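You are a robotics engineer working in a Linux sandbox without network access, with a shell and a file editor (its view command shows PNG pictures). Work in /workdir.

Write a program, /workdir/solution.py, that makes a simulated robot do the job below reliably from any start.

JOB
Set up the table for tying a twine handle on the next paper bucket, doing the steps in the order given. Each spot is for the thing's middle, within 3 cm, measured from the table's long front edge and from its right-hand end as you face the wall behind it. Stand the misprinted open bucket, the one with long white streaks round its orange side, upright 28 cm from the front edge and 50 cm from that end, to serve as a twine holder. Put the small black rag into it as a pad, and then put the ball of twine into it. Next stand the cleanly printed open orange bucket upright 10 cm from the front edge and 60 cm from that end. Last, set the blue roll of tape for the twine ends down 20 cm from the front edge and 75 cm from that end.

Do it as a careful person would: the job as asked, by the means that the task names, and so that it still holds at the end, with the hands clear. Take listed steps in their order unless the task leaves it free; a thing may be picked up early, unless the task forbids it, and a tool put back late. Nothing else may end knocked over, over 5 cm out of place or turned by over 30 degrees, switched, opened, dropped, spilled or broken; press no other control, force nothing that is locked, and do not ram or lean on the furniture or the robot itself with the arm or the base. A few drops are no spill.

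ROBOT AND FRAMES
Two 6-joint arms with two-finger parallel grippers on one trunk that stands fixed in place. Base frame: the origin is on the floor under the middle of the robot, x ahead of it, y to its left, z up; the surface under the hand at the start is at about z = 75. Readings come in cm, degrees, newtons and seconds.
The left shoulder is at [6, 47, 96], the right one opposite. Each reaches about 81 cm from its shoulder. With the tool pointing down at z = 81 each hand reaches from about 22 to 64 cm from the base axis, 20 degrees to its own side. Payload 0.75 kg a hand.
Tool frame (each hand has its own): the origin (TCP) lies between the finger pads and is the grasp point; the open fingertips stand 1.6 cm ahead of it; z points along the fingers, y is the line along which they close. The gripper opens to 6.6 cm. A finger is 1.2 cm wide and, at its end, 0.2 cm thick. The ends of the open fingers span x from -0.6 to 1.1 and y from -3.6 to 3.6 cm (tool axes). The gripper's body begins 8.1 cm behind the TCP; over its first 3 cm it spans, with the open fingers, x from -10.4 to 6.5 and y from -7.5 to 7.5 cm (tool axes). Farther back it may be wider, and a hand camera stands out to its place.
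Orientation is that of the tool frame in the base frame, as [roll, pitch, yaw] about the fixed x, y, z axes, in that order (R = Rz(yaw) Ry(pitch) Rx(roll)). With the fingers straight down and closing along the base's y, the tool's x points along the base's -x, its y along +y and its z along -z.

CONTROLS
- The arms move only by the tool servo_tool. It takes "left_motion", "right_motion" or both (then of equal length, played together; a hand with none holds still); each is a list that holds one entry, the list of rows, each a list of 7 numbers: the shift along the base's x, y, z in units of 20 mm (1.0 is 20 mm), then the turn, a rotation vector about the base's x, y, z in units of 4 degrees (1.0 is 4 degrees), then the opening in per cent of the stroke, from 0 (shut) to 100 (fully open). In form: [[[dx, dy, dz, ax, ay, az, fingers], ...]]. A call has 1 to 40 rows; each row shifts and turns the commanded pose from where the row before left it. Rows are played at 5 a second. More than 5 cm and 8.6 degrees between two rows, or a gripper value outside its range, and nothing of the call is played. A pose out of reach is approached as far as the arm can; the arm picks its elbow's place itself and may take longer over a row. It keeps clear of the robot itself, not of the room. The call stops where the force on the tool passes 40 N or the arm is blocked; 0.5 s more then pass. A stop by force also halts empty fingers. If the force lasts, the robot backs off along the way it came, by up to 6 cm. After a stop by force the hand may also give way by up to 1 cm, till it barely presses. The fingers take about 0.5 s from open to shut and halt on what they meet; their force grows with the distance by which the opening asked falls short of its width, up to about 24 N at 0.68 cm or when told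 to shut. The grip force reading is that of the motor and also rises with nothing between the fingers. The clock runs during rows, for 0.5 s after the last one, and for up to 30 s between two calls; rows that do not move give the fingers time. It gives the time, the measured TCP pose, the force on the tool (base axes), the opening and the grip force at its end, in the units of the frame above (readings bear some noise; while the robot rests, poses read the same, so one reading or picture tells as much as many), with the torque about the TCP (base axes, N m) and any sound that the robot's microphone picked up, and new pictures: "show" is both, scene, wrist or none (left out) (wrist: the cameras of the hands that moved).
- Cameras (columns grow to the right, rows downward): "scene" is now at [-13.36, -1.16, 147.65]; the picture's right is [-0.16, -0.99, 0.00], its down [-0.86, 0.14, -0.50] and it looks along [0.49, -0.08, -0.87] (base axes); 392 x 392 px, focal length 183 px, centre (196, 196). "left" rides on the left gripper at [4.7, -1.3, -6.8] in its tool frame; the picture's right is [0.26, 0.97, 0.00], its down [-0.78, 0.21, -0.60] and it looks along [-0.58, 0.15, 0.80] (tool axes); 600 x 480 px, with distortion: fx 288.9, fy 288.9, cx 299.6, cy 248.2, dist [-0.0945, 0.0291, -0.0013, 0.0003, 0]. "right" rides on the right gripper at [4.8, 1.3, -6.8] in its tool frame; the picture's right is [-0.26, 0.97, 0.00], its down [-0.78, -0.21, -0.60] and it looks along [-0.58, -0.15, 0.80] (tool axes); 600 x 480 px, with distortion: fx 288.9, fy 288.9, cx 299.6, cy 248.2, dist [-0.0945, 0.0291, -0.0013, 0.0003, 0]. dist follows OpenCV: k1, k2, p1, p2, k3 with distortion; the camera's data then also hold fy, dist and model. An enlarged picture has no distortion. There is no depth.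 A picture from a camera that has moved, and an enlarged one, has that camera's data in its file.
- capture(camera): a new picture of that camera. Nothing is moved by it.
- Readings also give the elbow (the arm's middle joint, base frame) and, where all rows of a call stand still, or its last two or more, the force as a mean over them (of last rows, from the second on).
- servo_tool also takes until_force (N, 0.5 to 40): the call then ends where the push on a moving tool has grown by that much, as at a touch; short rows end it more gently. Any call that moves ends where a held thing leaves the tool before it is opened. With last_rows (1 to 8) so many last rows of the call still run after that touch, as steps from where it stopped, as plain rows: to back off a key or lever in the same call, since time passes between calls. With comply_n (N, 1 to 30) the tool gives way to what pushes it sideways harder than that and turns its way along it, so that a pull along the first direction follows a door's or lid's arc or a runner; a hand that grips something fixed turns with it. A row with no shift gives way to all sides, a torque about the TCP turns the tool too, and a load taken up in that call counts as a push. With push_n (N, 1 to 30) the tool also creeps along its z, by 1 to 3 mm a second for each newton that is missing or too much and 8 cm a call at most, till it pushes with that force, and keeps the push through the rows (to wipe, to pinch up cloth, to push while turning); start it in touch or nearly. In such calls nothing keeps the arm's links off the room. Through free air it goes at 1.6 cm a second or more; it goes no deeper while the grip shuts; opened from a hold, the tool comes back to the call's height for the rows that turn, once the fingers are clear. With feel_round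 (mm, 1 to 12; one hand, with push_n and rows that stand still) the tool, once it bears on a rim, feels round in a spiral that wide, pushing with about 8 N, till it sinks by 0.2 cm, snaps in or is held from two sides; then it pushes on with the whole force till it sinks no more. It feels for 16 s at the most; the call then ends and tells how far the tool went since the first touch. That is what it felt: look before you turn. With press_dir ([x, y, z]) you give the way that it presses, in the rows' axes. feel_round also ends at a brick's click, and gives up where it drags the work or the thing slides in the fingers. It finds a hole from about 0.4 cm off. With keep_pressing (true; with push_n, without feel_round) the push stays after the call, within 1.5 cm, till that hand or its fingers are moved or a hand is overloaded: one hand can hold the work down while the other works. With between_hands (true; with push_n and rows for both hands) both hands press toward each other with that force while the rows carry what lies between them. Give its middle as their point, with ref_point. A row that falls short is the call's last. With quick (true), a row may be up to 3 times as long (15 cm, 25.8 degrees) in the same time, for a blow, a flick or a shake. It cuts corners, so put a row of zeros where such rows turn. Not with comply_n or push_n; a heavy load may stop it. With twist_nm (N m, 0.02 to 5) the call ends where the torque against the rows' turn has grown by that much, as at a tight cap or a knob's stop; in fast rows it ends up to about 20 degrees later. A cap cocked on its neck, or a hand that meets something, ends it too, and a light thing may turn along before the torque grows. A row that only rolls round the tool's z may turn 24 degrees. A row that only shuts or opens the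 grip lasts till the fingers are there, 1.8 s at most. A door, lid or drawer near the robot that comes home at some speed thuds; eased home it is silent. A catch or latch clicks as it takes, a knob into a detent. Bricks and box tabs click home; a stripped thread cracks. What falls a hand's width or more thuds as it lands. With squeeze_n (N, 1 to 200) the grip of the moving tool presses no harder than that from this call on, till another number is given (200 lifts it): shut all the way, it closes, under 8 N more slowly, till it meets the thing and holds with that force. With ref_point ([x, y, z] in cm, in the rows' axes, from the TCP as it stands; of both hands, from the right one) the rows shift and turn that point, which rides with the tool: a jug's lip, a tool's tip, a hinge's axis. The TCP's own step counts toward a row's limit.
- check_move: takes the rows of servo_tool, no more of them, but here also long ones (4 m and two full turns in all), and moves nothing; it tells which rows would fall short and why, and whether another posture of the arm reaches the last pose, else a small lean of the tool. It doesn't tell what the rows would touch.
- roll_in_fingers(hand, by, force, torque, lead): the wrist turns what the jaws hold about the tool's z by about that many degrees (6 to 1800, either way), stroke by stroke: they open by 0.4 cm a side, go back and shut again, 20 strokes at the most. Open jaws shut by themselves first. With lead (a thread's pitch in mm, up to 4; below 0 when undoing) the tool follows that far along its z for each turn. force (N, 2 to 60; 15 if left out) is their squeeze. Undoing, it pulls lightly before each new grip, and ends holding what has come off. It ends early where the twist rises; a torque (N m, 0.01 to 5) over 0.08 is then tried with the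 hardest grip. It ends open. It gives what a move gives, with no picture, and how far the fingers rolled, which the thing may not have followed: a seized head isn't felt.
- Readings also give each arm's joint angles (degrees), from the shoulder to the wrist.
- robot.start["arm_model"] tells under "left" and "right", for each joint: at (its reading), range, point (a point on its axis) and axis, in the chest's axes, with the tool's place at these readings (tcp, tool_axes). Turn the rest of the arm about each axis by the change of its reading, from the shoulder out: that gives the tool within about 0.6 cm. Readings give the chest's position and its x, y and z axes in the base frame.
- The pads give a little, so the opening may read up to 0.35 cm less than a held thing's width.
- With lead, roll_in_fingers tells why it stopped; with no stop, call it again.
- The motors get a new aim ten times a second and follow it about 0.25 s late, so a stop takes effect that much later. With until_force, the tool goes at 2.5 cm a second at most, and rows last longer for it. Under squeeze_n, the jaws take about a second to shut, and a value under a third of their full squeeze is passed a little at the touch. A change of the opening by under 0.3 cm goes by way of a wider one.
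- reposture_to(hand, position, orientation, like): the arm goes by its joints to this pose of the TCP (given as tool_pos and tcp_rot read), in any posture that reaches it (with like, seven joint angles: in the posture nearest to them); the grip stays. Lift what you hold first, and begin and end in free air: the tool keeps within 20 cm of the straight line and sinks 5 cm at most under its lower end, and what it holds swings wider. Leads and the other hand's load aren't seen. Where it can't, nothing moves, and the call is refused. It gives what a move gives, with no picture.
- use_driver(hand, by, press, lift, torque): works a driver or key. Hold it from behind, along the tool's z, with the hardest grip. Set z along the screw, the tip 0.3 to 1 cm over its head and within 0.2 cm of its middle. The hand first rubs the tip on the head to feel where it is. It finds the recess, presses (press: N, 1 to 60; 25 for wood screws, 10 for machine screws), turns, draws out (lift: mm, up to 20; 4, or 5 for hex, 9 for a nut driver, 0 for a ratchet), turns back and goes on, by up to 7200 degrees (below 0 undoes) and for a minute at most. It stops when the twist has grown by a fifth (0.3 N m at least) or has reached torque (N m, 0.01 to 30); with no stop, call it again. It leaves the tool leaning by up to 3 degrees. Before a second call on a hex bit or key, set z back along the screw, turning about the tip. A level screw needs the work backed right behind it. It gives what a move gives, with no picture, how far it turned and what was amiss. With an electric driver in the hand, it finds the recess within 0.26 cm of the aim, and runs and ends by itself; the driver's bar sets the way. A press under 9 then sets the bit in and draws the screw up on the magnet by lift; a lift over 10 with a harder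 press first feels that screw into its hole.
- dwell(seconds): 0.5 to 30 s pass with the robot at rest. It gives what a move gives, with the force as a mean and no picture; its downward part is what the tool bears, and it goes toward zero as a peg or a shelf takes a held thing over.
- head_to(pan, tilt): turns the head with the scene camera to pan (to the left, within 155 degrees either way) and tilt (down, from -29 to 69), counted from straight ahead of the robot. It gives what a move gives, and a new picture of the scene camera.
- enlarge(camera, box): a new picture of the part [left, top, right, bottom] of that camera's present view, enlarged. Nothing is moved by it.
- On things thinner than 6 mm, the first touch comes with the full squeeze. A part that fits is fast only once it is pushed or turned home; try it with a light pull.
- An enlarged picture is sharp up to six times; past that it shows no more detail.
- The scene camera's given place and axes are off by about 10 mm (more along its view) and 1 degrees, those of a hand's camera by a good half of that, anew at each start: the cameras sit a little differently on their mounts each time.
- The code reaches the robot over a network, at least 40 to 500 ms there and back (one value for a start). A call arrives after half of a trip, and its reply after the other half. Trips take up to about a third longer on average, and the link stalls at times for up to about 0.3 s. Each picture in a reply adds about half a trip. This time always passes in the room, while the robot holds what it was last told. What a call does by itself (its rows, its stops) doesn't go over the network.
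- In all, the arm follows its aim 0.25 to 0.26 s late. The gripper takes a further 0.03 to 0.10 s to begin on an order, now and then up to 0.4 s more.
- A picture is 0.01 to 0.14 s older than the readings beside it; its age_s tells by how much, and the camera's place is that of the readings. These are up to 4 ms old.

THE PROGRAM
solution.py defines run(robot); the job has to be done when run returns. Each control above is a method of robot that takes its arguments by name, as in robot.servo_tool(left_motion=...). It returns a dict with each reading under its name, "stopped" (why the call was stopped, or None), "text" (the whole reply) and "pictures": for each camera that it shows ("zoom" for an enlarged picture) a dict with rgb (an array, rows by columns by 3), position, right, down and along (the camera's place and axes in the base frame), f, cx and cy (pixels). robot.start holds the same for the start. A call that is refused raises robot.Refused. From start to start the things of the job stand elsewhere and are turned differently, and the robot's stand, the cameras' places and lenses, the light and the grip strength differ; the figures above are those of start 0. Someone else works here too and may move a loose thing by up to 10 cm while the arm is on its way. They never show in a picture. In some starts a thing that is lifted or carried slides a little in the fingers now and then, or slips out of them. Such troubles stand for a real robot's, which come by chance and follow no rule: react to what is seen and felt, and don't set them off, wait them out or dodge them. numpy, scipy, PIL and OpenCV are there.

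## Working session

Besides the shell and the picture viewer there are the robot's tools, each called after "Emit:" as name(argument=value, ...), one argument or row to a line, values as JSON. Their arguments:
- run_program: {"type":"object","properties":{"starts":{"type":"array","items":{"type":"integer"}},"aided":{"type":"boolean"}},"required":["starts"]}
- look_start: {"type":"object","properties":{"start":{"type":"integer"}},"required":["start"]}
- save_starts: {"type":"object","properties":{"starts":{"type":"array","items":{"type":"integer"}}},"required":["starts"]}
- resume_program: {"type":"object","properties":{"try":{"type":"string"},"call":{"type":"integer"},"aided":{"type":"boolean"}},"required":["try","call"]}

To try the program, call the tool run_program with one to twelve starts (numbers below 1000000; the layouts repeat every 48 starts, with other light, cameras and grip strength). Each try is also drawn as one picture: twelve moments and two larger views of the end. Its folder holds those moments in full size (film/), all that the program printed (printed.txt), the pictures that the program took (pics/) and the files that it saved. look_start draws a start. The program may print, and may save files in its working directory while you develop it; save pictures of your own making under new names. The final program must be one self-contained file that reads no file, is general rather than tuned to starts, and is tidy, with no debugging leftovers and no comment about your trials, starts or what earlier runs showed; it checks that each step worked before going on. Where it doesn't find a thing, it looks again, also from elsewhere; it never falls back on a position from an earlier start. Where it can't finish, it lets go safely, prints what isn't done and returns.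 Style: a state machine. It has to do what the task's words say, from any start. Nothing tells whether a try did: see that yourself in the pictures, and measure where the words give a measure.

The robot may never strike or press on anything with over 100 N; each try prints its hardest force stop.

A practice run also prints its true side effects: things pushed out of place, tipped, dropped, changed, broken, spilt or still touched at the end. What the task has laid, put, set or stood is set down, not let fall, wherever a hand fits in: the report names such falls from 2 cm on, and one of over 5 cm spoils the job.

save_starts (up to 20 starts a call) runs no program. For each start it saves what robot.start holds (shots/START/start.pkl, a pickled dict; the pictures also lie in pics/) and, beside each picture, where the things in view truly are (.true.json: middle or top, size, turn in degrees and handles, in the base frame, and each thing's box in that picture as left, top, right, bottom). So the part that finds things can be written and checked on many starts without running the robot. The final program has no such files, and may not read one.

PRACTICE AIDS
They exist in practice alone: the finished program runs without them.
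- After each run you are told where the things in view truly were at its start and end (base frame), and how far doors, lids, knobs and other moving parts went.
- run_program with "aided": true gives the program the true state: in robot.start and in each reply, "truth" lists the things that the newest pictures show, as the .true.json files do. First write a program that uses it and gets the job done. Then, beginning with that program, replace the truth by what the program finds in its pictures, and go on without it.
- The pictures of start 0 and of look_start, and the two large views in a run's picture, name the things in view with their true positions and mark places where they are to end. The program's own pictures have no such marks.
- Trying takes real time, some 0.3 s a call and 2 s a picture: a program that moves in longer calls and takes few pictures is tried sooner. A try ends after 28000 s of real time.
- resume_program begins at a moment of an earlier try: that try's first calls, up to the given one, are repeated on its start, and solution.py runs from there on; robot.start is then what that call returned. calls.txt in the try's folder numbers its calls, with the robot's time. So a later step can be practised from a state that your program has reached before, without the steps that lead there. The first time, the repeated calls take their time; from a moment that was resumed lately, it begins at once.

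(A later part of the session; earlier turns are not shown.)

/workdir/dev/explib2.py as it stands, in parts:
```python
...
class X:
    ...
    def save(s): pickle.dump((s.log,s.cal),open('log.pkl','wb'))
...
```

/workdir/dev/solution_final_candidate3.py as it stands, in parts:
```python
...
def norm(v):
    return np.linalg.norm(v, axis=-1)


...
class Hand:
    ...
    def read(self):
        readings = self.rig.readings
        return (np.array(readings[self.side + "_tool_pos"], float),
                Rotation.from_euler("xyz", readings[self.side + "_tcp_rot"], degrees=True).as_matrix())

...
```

Emit:
run_program(
  starts=[7002,7055,7108,7161,7214,7267,7320,7373,7426,7479,7532,7585],
  aided=false,
)

```text
start 7002: the program ran to its end; ended at 311 s after 180 calls; force stops 0; side effects: ball of twine was let fall 3 cm into its place; picture: runs/059_start7002/film.png
truly, at the start (base frame, cm): misprinted bucket middle [30.3, -3.1, 82.2], turned -2.0 degrees; work table middle [56.4, 66.4, 37.5], turned -90.0 degrees; rag middle [60.3, -28.0, 76.3], its own corners [[58.6, -23.6, 76.4], [61.0, -33.3, 76.4], [60.5, -32.6, 75.3], [58.1, -23.0, 75.3]], 33% lying open; ball of twine middle [52.1, 13.6, 78.6], turned 23.0 degrees; blank bucket middle [29.1, 16.9, 82.2], turned 91.0 degrees; masking tape middle [51.8, 28.9, 76.2], turned -22.0 degrees; finished bucket middle [37.0, 52.9, 96.1], turned 60.0 degrees; finished bucket middle [37.0, 52.9, 95.2], turned 50.0 degrees; finished bucket middle [37.0, 52.9, 94.3], turned 70.0 degrees; finished bucket middle [37.0, 52.9, 93.5], turned 40.0 degrees; finished bucket middle [37.0, 52.9, 92.6], turned 80.0 degrees; finished bucket middle [37.0, 52.9, 91.7], turned 60.0 degrees; finished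 bucket middle [37.0, 52.9, 90.8], turned 30.0 degrees; finished bucket middle [37.0, 52.9, 90.0], turned 70.0 degrees; finished bucket middle [37.0, 52.9, 89.1], turned 50.0 degrees; finished bucket middle [37.0, 52.9, 88.2], turned 90.0 degrees
truly, at the end (base frame, cm): misprinted bucket middle [48.7, -3.1, 82.2], turned -20.0 degrees; work table middle [56.4, 66.4, 37.5], turned -90.0 degrees; ball of twine middle [51.1, -0.3, 80.7], turned 56.0 degrees; blank bucket middle [30.3, 6.8, 82.2], turned 90.0 degrees; masking tape middle [40.5, 21.8, 76.2], turned -22.0 degrees; finished bucket middle [37.0, 52.9, 96.1], turned 60.0 degrees; finished bucket middle [37.0, 52.9, 95.2], turned 50.0 degrees; finished bucket middle [37.0, 52.9, 94.3], turned 70.0 degrees; finished bucket middle [37.0, 52.9, 93.5], turned 40.0 degrees; finished bucket middle [37.0, 52.9, 92.6], turned 80.0 degrees; finished bucket middle [37.0, 52.9, 91.7], turned 60.0 degrees; finished bucket middle [37.0, 52.9, 90.8], turned 30.0 degrees; finished bucket middle [37.0, 52.9, 90.0], turned 70.0 degrees; finished bucket middle [37.0, 52.9, 89.1], turned 50.0 degrees; finished bucket middle [37.0, 52.9, 88.2], turned 90.0 degrees; finished bucket middle [37.0, 52.9, 87.4], turned 70.0 degrees
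The misprinted bucket stands 0.1 cm from its spot.
The rag is in the holder.
The ball of twine is in the holder.
The clean bucket stands 0.1 cm from its spot.
The tape is 5 cm from where it was seen.
The tape is 3 cm from where it was seen.
The tape stands 0.2 cm from its spot.
The table is set up.

start 7055: the program ran to its end; ended at 263 s after 142 calls; force stops 0; side effects: none; picture: runs/059_start7055/film.png
truly, at the start (base frame, cm): misprinted bucket middle [29.0, 3.0, 82.2], turned -90.0 degrees; work table middle [56.4, 71.4, 37.5], turned -90.0 degrees; rag middle [60.3, -23.0, 76.3], its own corners [[58.6, -18.6, 76.4], [61.0, -28.3, 76.4], [60.5, -27.6, 75.3], [58.1, -18.0, 75.3]], 33% lying open; ball of twine middle [49.7, 19.0, 78.6], turned 15.0 degrees; blank bucket middle [32.4, 23.7, 82.2], turned 6.0 degrees; masking tape middle [53.7, 35.6, 76.2], turned 87.0 degrees; twine length middle [45.1, -38.4, 77.5]; twine length middle [39.7, -37.0, 77.1]; twine length middle [42.9, -37.1, 77.1]; twine length middle [43.0, -41.6, 75.8]; twine length middle [42.5, -41.3, 75.7]; twine length middle [39.0, -37.6, 76.5]; twine length middle [37.6, -35.1, 77.1]; twine length middle [45.1, -36.5, 77.0]; twine length middle [41.8, -37.2, 75.9]; twine length middle [39.4, -36.4, 75.9]
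truly, at the end (base frame, cm): misprinted bucket middle [49.5, 1.6, 82.2], turned -94.0 degrees; work table middle [56.4, 71.4, 37.5], turned -90.0 degrees; rag middle [51.7, 4.0, 77.9], its own corners [[49.2, 0.2, 76.2], [55.4, 4.4, 80.7], [54.4, 6.2, 77.1], [48.7, 2.6, 76.1]], 32% lying open; ball of twine middle [51.4, -1.5, 80.0], turned -38.0 degrees; blank bucket middle [30.4, 11.8, 82.2], turned 3.0 degrees; masking tape middle [41.0, 26.2, 76.2], turned 160.0 degrees; finished bucket middle [37.0, 57.9, 96.1], turned 60.0 degrees; finished bucket middle [37.0, 57.9, 95.2], turned 50.0 degrees; finished bucket middle [37.0, 57.9, 94.3], turned 70.0 degrees; finished bucket middle [37.0, 57.9, 93.5], turned 40.0 degrees; finished bucket middle [37.0, 57.9, 92.6], turned 80.0 degrees; finished bucket middle [37.0, 57.9, 91.7], turned 60.0 degrees; finished bucket middle [37.0, 57.9, 90.8], turned 30.0 degrees; finished bucket middle [37.0, 57.9, 90.0], turned 70.0 degrees; twine length middle [37.6, -35.1, 77.1]; twine length middle [39.7, -37.0, 77.1]
The misprinted bucket stands 0.6 cm from its spot.
The rag is in the holder.
The ball of twine is in the holder.
The clean bucket stands 0.1 cm from its spot.
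The tape stands 0.6 cm from its spot.
The table is set up.

start 7108: the program ran to its end; ended at 330 s after 180 calls; force stops 0; side effects: none; picture: runs/059_start7108/film.png
truly, at the start (base frame, cm): misprinted bucket middle [29.0, -7.0, 82.2], turned -90.0 degrees; work table middle [56.4, 61.4, 37.5], turned -90.0 degrees; rag middle [60.3, -33.0, 76.3], its own corners [[58.6, -28.7, 76.4], [61.0, -38.3, 76.4], [60.5, -37.7, 75.3], [58.1, -28.0, 75.3]], 33% lying open; ball of twine middle [51.3, 8.1, 78.6], turned 75.0 degrees; blank bucket middle [34.4, 13.3, 82.2], turned 13.0 degrees; masking tape middle [55.4, 24.9, 76.2], turned -164.0 degrees; twine length middle [35.1, -21.6, 75.1]; twine length middle [33.2, -29.3, 76.7]; twine length middle [34.3, -30.1, 77.3]; twine length middle [38.3, -26.6, 76.8]; twine length middle [38.3, -24.2, 75.8]; twine length middle [33.3, -29.5, 76.6]; twine length middle [33.4, -29.6, 76.5]; twine length middle [28.7, -28.0, 75.1]; twine length middle [38.9, -24.4, 75.8]; twine length middle [33.3, -29.6, 76.4]
truly, at the end (base frame, cm): misprinted bucket middle [48.5, -8.6, 82.2], turned -90.0 degrees; work table middle [56.4, 61.4, 37.5], turned -90.0 degrees; rag middle [49.6, -7.8, 76.9], its own corners [[45.9, -11.3, 76.9], [54.6, -6.4, 76.6], [52.9, -3.9, 76.1], [46.1, -10.1, 76.1]], 39% lying open; ball of twine middle [52.2, -9.3, 80.4], turned 32.0 degrees; blank bucket middle [30.8, 1.6, 82.2], turned 15.0 degrees; masking tape middle [40.4, 16.6, 76.2], turned 136.0 degrees; finished bucket middle [37.0, 47.9, 96.1], turned 60.0 degrees; finished bucket middle [37.0, 47.9, 95.2], turned 50.0 degrees; finished bucket middle [37.0, 47.9, 94.3], turned 70.0 degrees; finished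 bucket middle [37.0, 47.9, 93.5], turned 40.0 degrees; finished bucket middle [37.0, 47.9, 92.6], turned 80.0 degrees; finished bucket middle [37.0, 47.9, 91.7], turned 60.0 degrees; finished bucket middle [37.0, 47.9, 90.8], turned 30.0 degrees; finished bucket middle [37.0, 47.9, 90.0], turned 70.0 degrees; finished bucket middle [37.0, 47.9, 89.1], turned 50.0 degrees; finished bucket middle [37.0, 47.9, 88.2], turned 90.0 degrees
The misprinted bucket stands 0.3 cm from its spot.
The rag is in the holder.
The ball of twine is 6 cm from where it was seen.
The ball of twine is 2 cm from where it was seen.
The ball of twine is in the holder.
The clean bucket stands 0.5 cm from its spot.
The tape stands 0.3 cm from its spot.
The table is set up.

start 7161: the program ran to its end; ended at 292 s after 149 calls; force stops 0; side effects: none; picture: runs/059_start7161/film.png
truly, at the start (base frame, cm): misprinted bucket middle [29.0, -2.0, 82.2], turned -90.0 degrees; work table middle [56.4, 66.4, 37.5], turned -90.0 degrees; rag middle [60.3, -28.0, 76.3], its own corners [[58.6, -23.7, 76.4], [61.0, -33.3, 76.4], [60.5, -32.7, 75.3], [58.1, -23.0, 75.3]], 33% lying open; ball of twine middle [52.0, 12.1, 78.6], turned -165.0 degrees; blank bucket middle [31.6, 18.2, 82.2], turned -20.0 degrees; masking tape middle [54.9, 27.8, 76.2], turned 94.0 degrees; twine length middle [35.1, -16.6, 75.1]; twine length middle [34.3, -25.1, 77.3]; twine length middle [33.2, -24.3, 76.7]; twine length middle [38.3, -21.6, 76.8]; twine length middle [33.3, -24.5, 76.6]; twine length middle [33.4, -24.6, 76.5]; twine length middle [38.3, -19.2, 75.8]; twine length middle [33.3, -24.6, 76.4]; twine length middle [28.7, -23.0, 75.1]; twine length middle [38.9, -19.4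, 75.8]
truly, at the end (base frame, cm): misprinted bucket middle [48.2, -3.1, 82.2], turned -110.0 degrees; work table middle [56.4, 66.4, 37.5], turned -90.0 degrees; rag middle [49.4, -1.5, 77.3], its own corners [[45.4, -4.3, 76.9], [54.6, -0.9, 77.9], [53.6, 0.9, 76.8], [45.5, -3.5, 76.1]], 34% lying open; ball of twine middle [50.0, -6.3, 79.9], turned -132.0 degrees; blank bucket middle [30.3, 6.9, 82.2], turned -23.0 degrees; masking tape middle [40.6, 22.1, 76.2], turned 102.0 degrees; finished bucket middle [37.0, 52.9, 96.1], turned 60.0 degrees; finished bucket middle [37.0, 52.9, 95.2], turned 50.0 degrees; finished bucket middle [37.0, 52.9, 94.3], turned 70.0 degrees; finished bucket middle [37.0, 52.9, 93.5], turned 40.0 degrees; finished bucket middle [37.0, 52.9, 92.6], turned 80.0 degrees; finished bucket middle [37.0, 52.9, 91.7], turned 60.0 degrees; finished bucket middle [37.0, 52.9, 90.8], turned 30.0 degrees; finished bucket middle [37.0, 52.9, 90.0], turned 70.0 degrees; finished bucket middle [37.0, 52.9, 89.1], turned 50.0 degrees; finished bucket middle [37.0, 52.9, 88.2], turned 90.0 degrees
The misprinted bucket stands 0.3 cm from its spot.
The rag is in the holder.
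The ball of twine is in the holder.
The clean bucket stands 0.1 cm from its spot.
The tape is 7 cm from where it was seen.
The tape stands 0.4 cm from its spot.
The table is set up.

start 7214: the program ran to its end; ended at 296 s after 173 calls; force stops 0; side effects: none; picture: runs/059_start7214/film.png
truly, at the start (base frame, cm): misprinted bucket middle [29.0, -2.0, 82.2], turned -90.0 degrees; work table middle [56.4, 66.4, 37.5], turned -90.0 degrees; rag middle [60.3, -28.0, 76.3], its own corners [[58.6, -23.7, 76.4], [61.0, -33.3, 76.4], [60.5, -32.7, 75.3], [58.1, -23.0, 75.3]], 33% lying open; ball of twine middle [50.4, 13.6, 78.6], turned 104.0 degrees; blank bucket middle [32.9, 18.2, 82.2], turned -87.0 degrees; masking tape middle [54.0, 28.4, 76.2], turned -137.0 degrees; twine length middle [35.1, -16.6, 75.1]; twine length middle [33.2, -24.3, 76.7]; twine length middle [34.3, -25.1, 77.3]; twine length middle [38.3, -21.6, 76.8]; twine length middle [38.3, -19.2, 75.8]; twine length middle [33.3, -24.5, 76.6]; twine length middle [33.4, -24.6, 76.5]; twine length middle [38.9, -19.4, 75.8]; twine length middle [28.7, -23.0, 75.1]; twine length middle [33.3, -24.6, 76.4]
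truly, at the end (base frame, cm): misprinted bucket middle [48.6, -3.1, 82.2], turned -109.0 degrees; work table middle [56.4, 66.4, 37.5], turned -90.0 degrees; rag middle [49.1, -2.4, 76.8], its own corners [[44.6, -4.8, 77.1], [54.5, -2.5, 76.8], [53.2, 1.3, 76.1], [44.8, -4.3, 76.1]], 40% lying open; ball of twine middle [50.8, -0.1, 80.6], turned 149.0 degrees; blank bucket middle [30.4, 7.1, 82.2], turned -90.0 degrees; masking tape middle [40.6, 21.8, 76.2], turned -165.0 degrees; finished bucket middle [37.0, 52.9, 96.1], turned 60.0 degrees; finished bucket middle [37.0, 52.9, 95.2], turned 50.0 degrees; finished bucket middle [37.0, 52.9, 94.3], turned 70.0 degrees; finished bucket middle [37.0, 52.9, 93.5], turned 40.0 degrees; finished bucket middle [37.0, 52.9, 92.6], turned 80.0 degrees; finished bucket middle [37.0, 52.9, 91.7], turned 60.0 degrees; finished bucket middle [37.0, 52.9, 90.8], turned 30.0 degrees; finished bucket middle [37.0, 52.9, 90.0], turned 70.0 degrees; finished bucket middle [37.0, 52.9, 89.1], turned 50.0 degrees; finished bucket middle [37.0, 52.9, 88.2], turned 90.0 degrees
The misprinted bucket stands 0.3 cm from its spot.
The rag is in the holder.
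The ball of twine is in the holder.
The clean bucket stands 0.5 cm from its spot.
The tape stands 0.2 cm from its spot.
The table is set up.

start 7267: the program ran to its end; ended at 304 s after 173 calls; force stops 0; side effects: none; picture: runs/059_start7267/film.png
truly, at the start (base frame, cm): misprinted bucket middle [34.0, -7.0, 82.2], turned -90.0 degrees; work table middle [61.4, 61.4, 37.5], turned -90.0 degrees; rag middle [65.3, -33.0, 76.3], its own corners [[63.6, -28.7, 76.4], [66.0, -38.3, 76.4], [65.5, -37.7, 75.3], [63.1, -28.0, 75.3]], 33% lying open; ball of twine middle [54.9, 9.6, 78.6], turned 46.0 degrees; blank bucket middle [35.5, 15.0, 82.2], turned 111.0 degrees; masking tape middle [56.7, 23.9, 76.2], turned -106.0 degrees; finished bucket middle [42.0, 47.9, 96.1], turned 60.0 degrees; finished bucket middle [42.0, 47.9, 95.2], turned 50.0 degrees; finished bucket middle [42.0, 47.9, 94.3], turned 70.0 degrees; finished bucket middle [42.0, 47.9, 93.5], turned 40.0 degrees; finished bucket middle [42.0, 47.9, 92.6], turned 80.0 degrees; finished bucket middle [42.0, 47.9, 91.7], turned 60.0 degrees; finished bucket middle [42.0, 47.9, 90.8], turned 30.0 degrees; finished bucket middle [42.0, 47.9, 90.0], turned 70.0 degrees; twine length middle [40.1, -21.6, 75.1]; twine length middle [33.7, -28.0, 75.1]
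truly, at the end (base frame, cm): misprinted bucket middle [52.4, -8.3, 82.2], turned -110.0 degrees; work table middle [61.4, 61.4, 37.5], turned -90.0 degrees; rag middle [54.9, -8.5, 77.1], its own corners [[49.8, -8.6, 77.1], [58.4, -10.9, 78.9], [59.2, -8.3, 77.5], [50.8, -8.9, 76.1]], 34% lying open; ball of twine middle [54.4, -5.1, 80.5], turned 114.0 degrees; blank bucket middle [34.4, 1.7, 82.2], turned 110.0 degrees; masking tape middle [45.0, 16.6, 76.2], turned -165.0 degrees; finished bucket middle [42.0, 47.9, 96.1], turned 60.0 degrees; finished bucket middle [42.0, 47.9, 95.2], turned 50.0 degrees; finished bucket middle [42.0, 47.9, 94.3], turned 70.0 degrees; finished bucket middle [42.0, 47.9, 93.5], turned 40.0 degrees; finished bucket middle [42.0, 47.9, 92.6], turned 80.0 degrees; finished bucket middle [42.0, 47.9, 91.7], turned 60.0 degrees; finished bucket middle [42.0, 47.9, 90.8], turned 30.0 degrees; finished bucket middle [42.0, 47.9, 90.0], turned 70.0 degrees; finished bucket middle [42.0, 47.9, 89.1], turned 50.0 degrees; finished bucket middle [42.0, 47.9, 88.2], turned 90.0 degrees
The misprinted bucket stands 0.3 cm from its spot.
The rag is in the holder.
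The ball of twine is in the holder.
The clean bucket stands 0.1 cm from its spot.
The tape stands 0.6 cm from its spot.
The table is set up.

start 7320: the program ran to its end; ended at 271 s after 137 calls; force stops 0; side effects: none; picture: runs/059_start7320/film.png
truly, at the start (base frame, cm): misprinted bucket middle [30.9, 2.6, 82.2], turned -176.0 degrees; work table middle [56.4, 71.4, 37.5], turned -90.0 degrees; rag middle [60.3, -23.0, 76.3], its own corners [[58.6, -18.7, 76.4], [61.0, -28.3, 76.4], [60.5, -27.7, 75.3], [58.1, -18.0, 75.3]], 33% lying open; ball of twine middle [49.6, 17.2, 78.6], turned -105.0 degrees; blank bucket middle [33.0, 22.9, 82.2], turned 4.0 degrees; masking tape middle [52.7, 30.2, 76.2], turned -173.0 degrees; finished bucket middle [37.0, 57.9, 96.1], turned 60.0 degrees; finished bucket middle [37.0, 57.9, 95.2], turned 50.0 degrees; finished bucket middle [37.0, 57.9, 94.3], turned 70.0 degrees; finished bucket middle [37.0, 57.9, 93.5], turned 40.0 degrees; finished bucket middle [37.0, 57.9, 92.6], turned 80.0 degrees; finished bucket middle [37.0, 57.9, 91.7], turned 60.0 degrees; finished bucket middle [37.0, 57.9, 90.8], turned 30.0 degrees; finished bucket middle [37.0, 57.9, 90.0], turned 70.0 degrees; finished bucket middle [37.0, 57.9, 89.1], turned 50.0 degrees; finished bucket middle [37.0, 57.9, 88.2], turned 90.0 degrees
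truly, at the end (base frame, cm): misprinted bucket middle [48.9, 2.2, 82.2], turned -175.0 degrees; work table middle [56.4, 71.4, 37.5], turned -90.0 degrees; rag middle [49.8, 4.8, 77.3], its own corners [[46.7, 0.8, 76.7], [54.4, 5.9, 78.7], [52.8, 7.8, 77.2], [46.5, 2.5, 76.1]], 35% lying open; ball of twine middle [51.4, -0.4, 79.8], turned -90.0 degrees; blank bucket middle [30.3, 12.0, 82.2], turned 1.0 degrees; masking tape middle [40.5, 26.9, 76.2], turned -180.0 degrees; finished bucket middle [37.0, 57.9, 96.1], turned 60.0 degrees; finished bucket middle [37.0, 57.9, 95.2], turned 50.0 degrees; finished bucket middle [37.0, 57.9, 94.3], turned 70.0 degrees; finished bucket middle [37.0, 57.9, 93.5], turned 40.0 degrees; finished bucket middle [37.0, 57.9, 92.6], turned 80.0 degrees; finished bucket middle [37.0, 57.9, 91.7], turned 60.0 degrees; finished bucket middle [37.0, 57.9, 90.8], turned 30.0 degrees; twine length middle [37.6, -35.1, 77.1]; twine length middle [39.7, -37.0, 77.1]; finished bucket middle [37.0, 57.9, 90.0], turned 70.0 degrees
The misprinted bucket stands 0.5 cm from its spot.
The rag is in the holder.
The ball of twine is in the holder.
The clean bucket stands 0.3 cm from its spot.
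The tape stands 0.0 cm from its spot.
The table is set up.

start 7373: the program ran to its end; ended at 338 s after 175 calls; force stops 0; side effects: none; picture: runs/059_start7373/film.png
truly, at the start (base frame, cm): misprinted bucket middle [29.5, -3.6, 82.2], turned -96.0 degrees; work table middle [56.4, 66.4, 37.5], turned -90.0 degrees; rag middle [60.3, -28.0, 76.3], its own corners [[58.6, -23.6, 76.4], [61.0, -33.3, 76.4], [60.5, -32.6, 75.3], [58.1, -23.0, 75.3]], 33% lying open; ball of twine middle [52.3, 13.3, 78.6], turned -80.0 degrees; blank bucket middle [34.3, 17.7, 82.2], turned 83.0 degrees; masking tape middle [55.5, 32.5, 76.2], turned 80.0 degrees; finished bucket middle [37.0, 52.9, 96.1], turned 60.0 degrees; finished bucket middle [37.0, 52.9, 95.2], turned 50.0 degrees; finished bucket middle [37.0, 52.9, 94.3], turned 70.0 degrees; finished bucket middle [37.0, 52.9, 93.5], turned 40.0 degrees; finished bucket middle [37.0, 52.9, 92.6], turned 80.0 degrees; finished bucket middle [37.0, 52.9, 91.7], turned 60.0 degrees; finished bucket middle [37.0, 52.9, 90.8], turned 30.0 degrees; finished bucket middle [37.0, 52.9, 90.0], turned 70.0 degrees; finished bucket middle [37.0, 52.9, 89.1], turned 50.0 degrees; finished bucket middle [37.0, 52.9, 88.2], turned 90.0 degrees
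truly, at the end (base frame, cm): misprinted bucket middle [48.9, -3.6, 82.2], turned -116.0 degrees; work table middle [56.4, 66.4, 37.5], turned -90.0 degrees; rag middle [50.8, -3.7, 77.1], its own corners [[46.3, -6.0, 77.2], [55.8, -3.3, 78.4], [54.9, -0.5, 77.3], [47.5, -6.5, 76.1]], 36% lying open; ball of twine middle [49.3, 0.0, 80.3], turned -62.0 degrees; blank bucket middle [30.6, 6.7, 82.2], turned 82.0 degrees; masking tape middle [40.3, 21.6, 76.2], turned 157.0 degrees; finished bucket middle [37.0, 52.9, 96.1], turned 60.0 degrees; finished bucket middle [37.0, 52.9, 95.2], turned 50.0 degrees; finished bucket middle [37.0, 52.9, 94.3], turned 70.0 degrees; finished bucket middle [37.0, 52.9, 93.5], turned 40.0 degrees; finished bucket middle [37.0, 52.9, 92.6], turned 80.0 degrees; finished bucket middle [37.0, 52.9, 91.7], turned 60.0 degrees; finished bucket middle [37.0, 52.9, 90.8], turned 30.0 degrees; finished bucket middle [37.0, 52.9, 90.0], turned 70.0 degrees; finished bucket middle [37.0, 52.9, 89.1], turned 50.0 degrees; finished bucket middle [37.0, 52.9, 88.2], turned 90.0 degrees
The misprinted bucket stands 0.4 cm from its spot.
The rag is in the holder.
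The ball of twine is in the holder.
The clean bucket stands 0.1 cm from its spot.
The tape stands 0.2 cm from its spot.
The table is set up.

start 7426: the program ran to its end; ended at 274 s after 148 calls; force stops 0; side effects: ball of twine was let fall 2 cm into its place; picture: runs/059_start7426/film.png
truly, at the start (base frame, cm): misprinted bucket middle [25.6, 3.0, 82.2], turned -90.0 degrees; work table middle [51.4, 71.4, 37.5], turned -90.0 degrees; rag middle [55.3, -23.0, 76.3], its own corners [[53.6, -18.6, 76.4], [56.0, -28.3, 76.4], [55.5, -27.6, 75.3], [53.1, -18.0, 75.3]], 33% lying open; ball of twine middle [47.7, 18.4, 78.6], turned -158.0 degrees; blank bucket middle [29.5, 23.9, 82.2], turned 83.0 degrees; masking tape middle [50.2, 32.6, 76.2], turned -146.0 degrees; twine length middle [40.1, -38.4, 77.5]; twine length middle [37.9, -37.1, 77.1]; twine length middle [38.0, -41.6, 75.8]; twine length middle [40.1, -36.5, 77.0]; twine length middle [37.5, -41.3, 75.7]; twine length middle [34.7, -37.0, 77.1]; twine length middle [43.9, -36.5, 76.8]; twine length middle [40.8, -35.3, 76.9]; twine length middle [34.0, -37.6, 76.5]; twine length middle [43.7, -36.3, 76.7]
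truly, at the end (base frame, cm): misprinted bucket middle [44.2, 2.0, 82.2], turned -107.0 degrees; work table middle [51.4, 71.4, 37.5], turned -90.0 degrees; rag middle [46.3, 2.8, 77.1], its own corners [[43.6, 4.6, 76.1], [50.9, 4.0, 79.1], [48.9, 6.8, 76.5], [42.2, 2.5, 76.7]], 46% lying open; ball of twine middle [46.8, -0.6, 80.3], turned -145.0 degrees; blank bucket middle [26.3, 12.1, 82.2], turned 81.0 degrees; masking tape middle [36.2, 27.0, 76.2], turned -149.0 degrees; finished bucket middle [32.0, 57.9, 96.1], turned 60.0 degrees; finished bucket middle [32.0, 57.9, 95.2], turned 50.0 degrees; finished bucket middle [32.0, 57.9, 94.3], turned 70.0 degrees; finished bucket middle [32.0, 57.9, 93.5], turned 40.0 degrees; finished bucket middle [32.0, 57.9, 92.6], turned 80.0 degrees; finished bucket middle [32.0, 57.9, 91.7], turned 60.0 degrees; finished bucket middle [32.0, 57.9, 90.8], turned 30.0 degrees; finished bucket middle [32.0, 57.9, 90.0], turned 70.0 degrees; finished bucket middle [32.0, 57.9, 89.1], turned 50.0 degrees; finished bucket middle [32.0, 57.9, 88.2], turned 90.0 degrees
The misprinted bucket stands 0.6 cm from its spot.
The rag is in the holder.
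The ball of twine is in the holder.
The clean bucket stands 0.3 cm from its spot.
The tape stands 0.4 cm from its spot.
The table is set up.

start 7479: the program ran to its end; ended at 431 s after 209 calls; force stops 0; side effects: none; picture: runs/059_start7479/film.png
truly, at the start (base frame, cm): misprinted bucket middle [34.0, -7.0, 82.2], turned -90.0 degrees; work table middle [61.4, 61.4, 37.5], turned -90.0 degrees; rag middle [65.3, -33.0, 76.3], its own corners [[63.6, -28.7, 76.4], [66.0, -38.3, 76.4], [65.5, -37.7, 75.3], [63.1, -28.0, 75.3]], 33% lying open; ball of twine middle [57.0, 9.0, 78.6], turned -90.0 degrees; blank bucket middle [34.4, 12.8, 82.2], turned 2.0 degrees; masking tape middle [60.3, 19.7, 76.2], turned -88.0 degrees; finished bucket middle [42.0, 47.9, 96.1], turned 60.0 degrees; finished bucket middle [42.0, 47.9, 95.2], turned 50.0 degrees; finished bucket middle [42.0, 47.9, 94.3], turned 70.0 degrees; finished bucket middle [42.0, 47.9, 93.5], turned 40.0 degrees; finished bucket middle [42.0, 47.9, 92.6], turned 80.0 degrees; finished bucket middle [42.0, 47.9, 91.7], turned 60.0 degrees; finished bucket middle [42.0, 47.9, 90.8], turned 30.0 degrees; finished bucket middle [42.0, 47.9, 90.0], turned 70.0 degrees; twine length middle [40.1, -21.6, 75.1]; finished bucket middle [42.0, 47.9, 89.1], turned 50.0 degrees
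truly, at the end (base frame, cm): misprinted bucket middle [52.4, -8.5, 82.2], turned -110.0 degrees; work table middle [61.4, 61.4, 37.5], turned -90.0 degrees; rag middle [53.6, -6.6, 76.9], its own corners [[54.9, -2.8, 77.6], [55.2, -11.9, 76.8], [50.2, -10.1, 76.1], [52.8, -1.7, 77.6]], 36% lying open; ball of twine middle [55.5, -6.4, 80.8], turned -180.0 degrees; blank bucket middle [34.7, 1.8, 82.2], turned 0.0 degrees; masking tape middle [45.0, 16.7, 76.2], turned -140.0 degrees; finished bucket middle [42.0, 47.9, 96.1], turned 60.0 degrees; finished bucket middle [42.0, 47.9, 95.2], turned 50.0 degrees; finished bucket middle [42.0, 47.9, 94.3], turned 70.0 degrees; finished bucket middle [42.0, 47.9, 93.5], turned 40.0 degrees; finished bucket middle [42.0, 47.9, 92.6], turned 80.0 degrees; finished bucket middle [42.0, 47.9, 91.7], turned 60.0 degrees; finished bucket middle [42.0, 47.9, 90.8], turned 30.0 degrees; finished bucket middle [42.0, 47.9, 90.0], turned 70.0 degrees; finished bucket middle [42.0, 47.9, 89.1], turned 50.0 degrees; finished bucket middle [42.0, 47.9, 87.4], turned 70.0 degrees
The misprinted bucket stands 0.3 cm from its spot.
The rag is in the holder.
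The ball of twine is in the holder.
The clean bucket stands 0.1 cm from its spot.
Setback: the left arm stopped: stopped in row 1 (left hand): the held thing left the tool; the commanded pose is now the measured one.
The tape stands 0.6 cm from its spot.
The table is set up.

start 7532: the program ran to its end; ended at 360 s after 186 calls; force stops 0; side effects: ball of twine was let fall 2 cm into its place; picture: runs/059_start7532/film.png
truly, at the start (base frame, cm): misprinted bucket middle [34.0, -2.0, 82.2], turned -90.0 degrees; work table middle [61.4, 66.4, 37.5], turned -90.0 degrees; rag middle [65.3, -28.0, 76.3], its own corners [[63.6, -23.7, 76.4], [66.0, -33.3, 76.4], [65.5, -32.7, 75.3], [63.1, -23.0, 75.3]], 33% lying open; ball of twine middle [58.9, 14.6, 78.6], turned -60.0 degrees; blank bucket middle [39.3, 18.4, 82.2], turned -9.0 degrees; masking tape middle [58.9, 28.7, 76.2], turned 83.0 degrees; twine length middle [33.7, -23.0, 75.1]; twine length middle [38.2, -24.3, 76.7]; twine length middle [40.1, -16.6, 75.1]; twine length middle [39.3, -25.1, 77.3]; twine length middle [38.3, -24.5, 76.6]; twine length middle [38.4, -24.6, 76.5]; twine length middle [38.3, -24.6, 76.4]; twine length middle [43.3, -21.6, 76.8]; twine length middle [43.3, -19.2, 75.8]; twine length middle [42.6, -23.6, 76.8]
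truly, at the end (base frame, cm): misprinted bucket middle [52.5, -2.5, 82.2], turned -127.0 degrees; work table middle [61.4, 66.4, 37.5], turned -90.0 degrees; rag middle [54.1, -2.8, 76.9], its own corners [[49.1, -3.9, 77.1], [59.1, -4.1, 77.9], [58.9, -0.2, 76.9], [50.0, -3.9, 76.1]], 38% lying open; ball of twine middle [54.3, 0.7, 80.4], turned -23.0 degrees; blank bucket middle [34.5, 6.8, 82.2], turned -11.0 degrees; masking tape middle [44.9, 21.5, 76.2], turned 48.0 degrees; finished bucket middle [42.0, 52.9, 96.1], turned 60.0 degrees; finished bucket middle [42.0, 52.9, 95.2], turned 50.0 degrees; finished bucket middle [42.0, 52.9, 94.3], turned 70.0 degrees; finished bucket middle [42.0, 52.9, 93.5], turned 40.0 degrees; finished bucket middle [42.0, 52.9, 92.6], turned 80.0 degrees; finished bucket middle [42.0, 52.9, 91.7], turned 60.0 degrees; finished bucket middle [42.0, 52.9, 90.8], turned 30.0 degrees; finished bucket middle [42.0, 52.9, 90.0], turned 70.0 degrees; finished bucket middle [42.0, 52.9, 89.1], turned 50.0 degrees; finished bucket middle [42.0, 52.9, 88.2], turned 90.0 degrees
The misprinted bucket stands 0.5 cm from its spot.
The rag is in the holder.
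The ball of twine is 6 cm from where it was seen.
The ball of twine is in the holder.
The clean bucket stands 0.1 cm from its spot.
The tape stands 0.6 cm from its spot.
The table is set up.

start 7585: the program ran to its end; ended at 318 s after 147 calls; force stops 0; side effects: none; picture: runs/059_start7585/film.png
truly, at the start (base frame, cm): misprinted bucket middle [29.0, -2.0, 82.2], turned -90.0 degrees; work table middle [56.4, 66.4, 37.5], turned -90.0 degrees; rag middle [60.3, -28.0, 76.3], its own corners [[58.6, -23.6, 76.4], [61.0, -33.3, 76.4], [60.5, -32.6, 75.3], [58.1, -23.0, 75.3]], 33% lying open; ball of twine middle [53.7, 12.3, 78.6], turned -124.0 degrees; blank bucket middle [31.5, 18.2, 82.2], turned -20.0 degrees; masking tape middle [55.4, 29.9, 76.2], turned 99.0 degrees; twine length middle [35.1, -16.6, 75.1]; twine length middle [38.3, -19.2, 75.8]; twine length middle [38.3, -21.6, 76.8]; twine length middle [38.9, -19.4, 75.8]; twine length middle [33.2, -24.3, 76.7]; twine length middle [34.3, -25.1, 77.3]; twine length middle [42.0, -17.2, 76.1]; twine length middle [33.4, -24.5, 76.6]; twine length middle [42.4, -17.3, 76.0]; twine length middle [33.4, -24.6, 76.5]
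truly, at the end (base frame, cm): misprinted bucket middle [48.1, -3.4, 82.2], turned -108.0 degrees; work table middle [56.4, 66.4, 37.5], turned -90.0 degrees; rag middle [49.1, -1.2, 77.3], its own corners [[46.4, -5.4, 76.9], [53.4, 1.0, 78.7], [51.9, 2.2, 77.0], [46.4, -4.5, 76.1]], 34% lying open; ball of twine middle [50.9, -5.8, 80.0], turned -96.0 degrees; blank bucket middle [30.2, 7.0, 82.2], turned -21.0 degrees; masking tape middle [40.6, 22.1, 76.2], turned 74.0 degrees; finished bucket middle [37.0, 52.9, 96.1], turned 60.0 degrees; finished bucket middle [37.0, 52.9, 95.2], turned 50.0 degrees; finished bucket middle [37.0, 52.9, 94.3], turned 70.0 degrees; finished bucket middle [37.0, 52.9, 93.5], turned 40.0 degrees; finished bucket middle [37.0, 52.9, 92.6], turned 80.0 degrees; finished bucket middle [37.0, 52.9, 91.7], turned 60.0 degrees; finished bucket middle [37.0, 52.9, 90.8], turned 30.0 degrees; finished bucket middle [37.0, 52.9, 90.0], turned 70.0 degrees; finished bucket middle [37.0, 52.9, 89.1], turned 50.0 degrees; finished bucket middle [37.0, 52.9, 88.2], turned 90.0 degrees
The misprinted bucket stands 0.5 cm from its spot.
The rag is in the holder.
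The ball of twine is in the holder.
The clean bucket is 5 cm from where it was seen.
The clean bucket stands 0.3 cm from its spot.
The tape stands 0.4 cm from its spot.
The table is set up.
```

```bash
cd /workdir && python3 - <<'E'
import numpy as np, glob, os
from PIL import Image, ImageDraw
R={7002:((56.4,66.4),(48.7,-3.1),(30.3,6.8),(40.5,21.8),(np.nan,np.nan),(51.1,-0.3)),
7055:((56.4,71.4),(49.5,1.6),(30.4,11.8),(41.0,26.2),(51.7,4.0),(51.4,-1.5)),
7108:((56.4,61.4),(48.5,-8.6),(30.8,1.6),(40.4,16.6),(49.6,-7.8),(52.2,-9.3)),
7161:((56.4,66.4),(48.2,-3.1),(30.3,6.9),(40.6,22.1),(49.4,-1.5),(50.0,-6.3)),
7214:((56.4,66.4),(48.6,-3.1),(30.4,7.1),(40.6,21.8),(49.1,-2.4),(50.8,-0.1)),
7267:((61.4,61.4),(52.4,-8.3),(34.4,1.7),(45.0,16.6),(54.9,-8.5),(54.4,-5.1)),
7320:((56.4,71.4),(48.9,2.2),(30.3,12.0),(40.5,26.9),(49.8,4.8),(51.4,-0.4)),
7373:((56.4,66.4),(48.9,-3.6),(30.6,6.7),(40.3,21.6),(50.8,-3.7),(49.3,0.0)),
7426:((51.4,71.4),(44.2,2.0),(26.3,12.1),(36.2,27.0),(46.3,2.8),(46.8,-0.6)),
7479:((61.4,61.4),(52.4,-8.5),(34.7,1.8),(45.0,16.7),(53.6,-6.6),(55.5,-6.4)),
7532:((61.4,66.4),(52.5,-2.5),(34.5,6.8),(44.9,21.5),(54.1,-2.8),(54.3,0.7)),
7585:((56.4,66.4),(48.1,-3.4),(30.2,7.0),(40.6,22.1),(49.1,-1.2),(50.9,-5.8))}
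for s,v in R.items():
    v=np.array(v); off=v[0]-(56.4,66.4)
    g=np.array([(48,-3),(30,7),(40,22)])+off
    print(s,np.linalg.norm(v[1:4]-g,axis=1).round(1),'rag/ball from holder axis',np.linalg.norm(v[4:]-v[1],axis=1).round(1))
ds=sorted(glob.glob('runs/059_*'))
M=Image.new('RGB',(5*300,3*300))
for i,d in enumerate(ds):
    im=Image.open(sorted(glob.glob(d+'/pics/*_zoom.png'))[-1]).convert('RGB').resize((300,300)); ImageDraw.Draw(im).text((5,5),d[-4:],fill=(255,255,0)); M.paste(im,(i%5*300,i//5*300))
im=Image.open(sorted(glob.glob('runs/059_start7002/pics/*_right.png'))[-1]).convert('RGB').resize((375,300)); M.paste(im,(700,600))
M.save('dev/final_ends2.png')
d='runs/059_start7479'
z=sorted(glob.glob(d+'/pics/*_zoom.png'))[5:]
M=Image.new('RGB',(5*300,2*300))
for i,f in enumerate(z[:10]):
    im=Image.open(f).convert('RGB').resize((300,300)); ImageDraw.Draw(im).text((5,5),os.path.basename(f),fill=(255,255,0)); M.paste(im,(i%5*300,i//5*300))
M.save('dev/final_checks3.png')
E
cmp solution.py dev/solution_final_candidate3.py && echo same
```

```text
7002 [0.7 0.4 0.5] rag/ball from holder axis [nan 3.7]
7055 [1.6 0.4 1.3] rag/ball from holder axis [3.3 3.6]
7108 [0.8 0.9 0.6] rag/ball from holder axis [1.4 3.8]
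7161 [0.2 0.3 0.6] rag/ball from holder axis [2.  3.7]
7214 [0.6 0.4 0.6] rag/ball from holder axis [0.9 3.7]
7267 [0.7 0.7 0.4] rag/ball from holder axis [2.5 3.8]
7320 [0.9 0.3 0.5] rag/ball from holder axis [2.8 3.6]
7373 [1.1 0.7 0.5] rag/ball from holder axis [1.9 3.6]
7426 [1.2 1.3 1.2] rag/ball from holder axis [2.2 3.7]
7479 [0.8 0.4 0.3] rag/ball from holder axis [2.2 3.7]
7532 [0.7 0.5 0.5] rag/ball from holder axis [1.6 3.7]
7585 [0.4 0.2 0.6] rag/ball from holder axis [2.4 3.7]
same
```

View /workdir/dev/final_ends2.png

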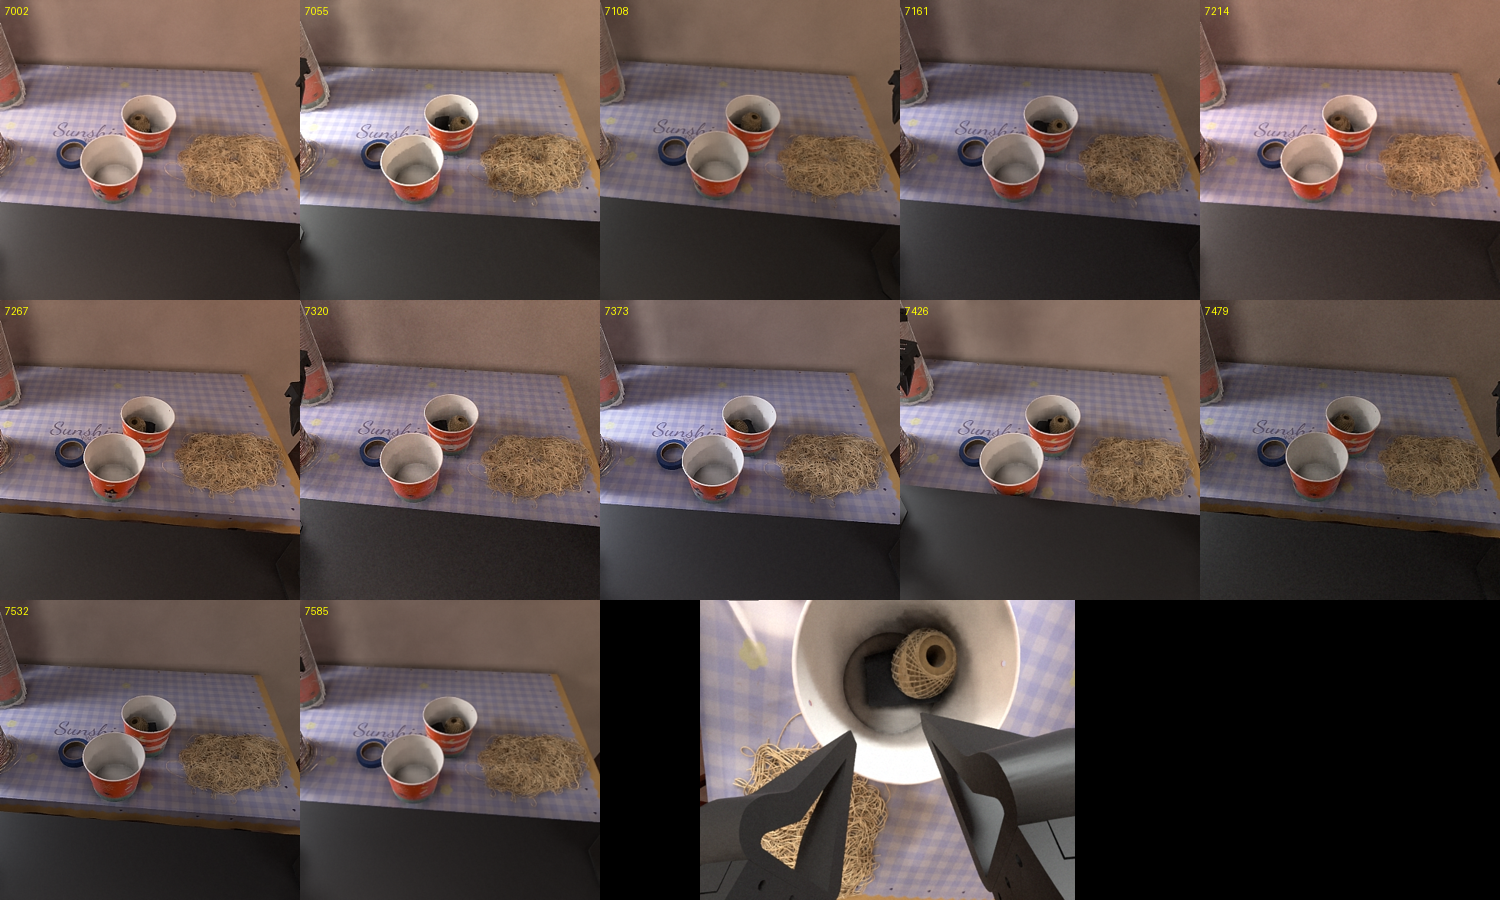

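View /workdir/dev/final_checks3.png

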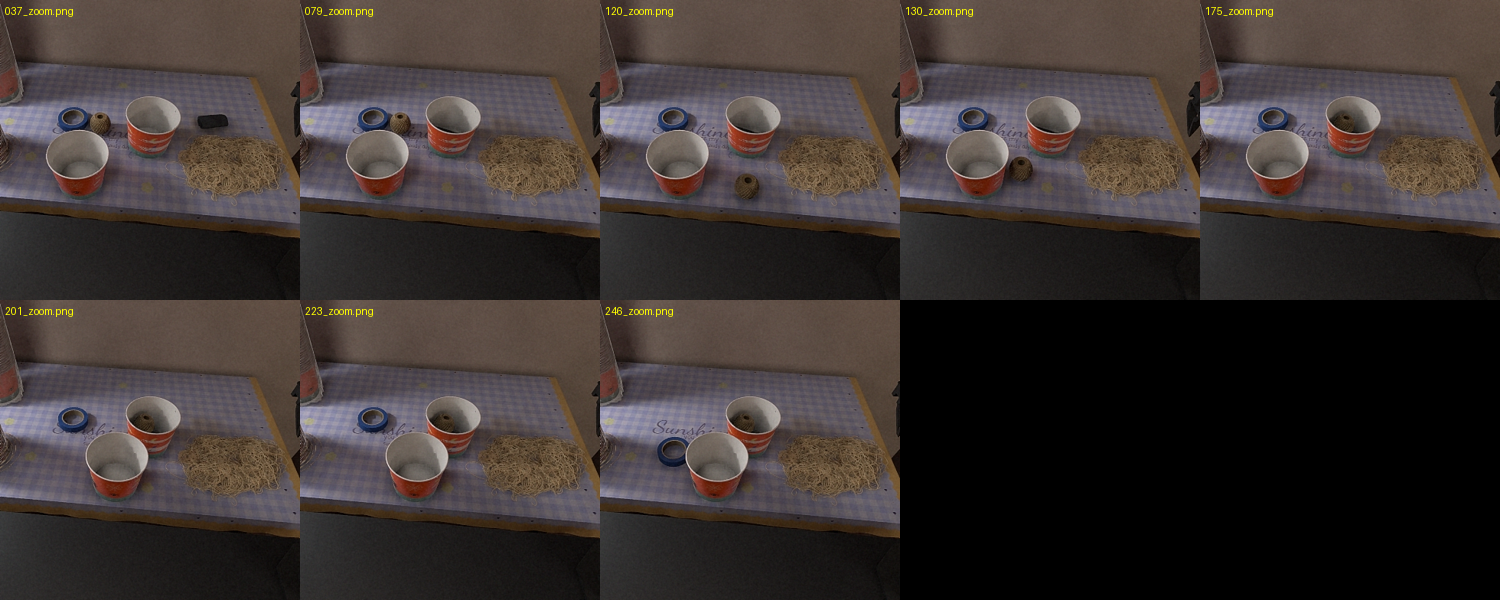

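```bash
cd /workdir && cmp solution.py dev/solution_final_candidate3.py && echo identical && python3 -c "import ast;ast.parse(open('solution.py').read());print('parses')" && wc -l solution.py && grep -n -i -E "truth|open\(|pickle|imwrite|np\.save|np\.load" solution.py | head
```

```text
identical
parses
1709 solution.py
```

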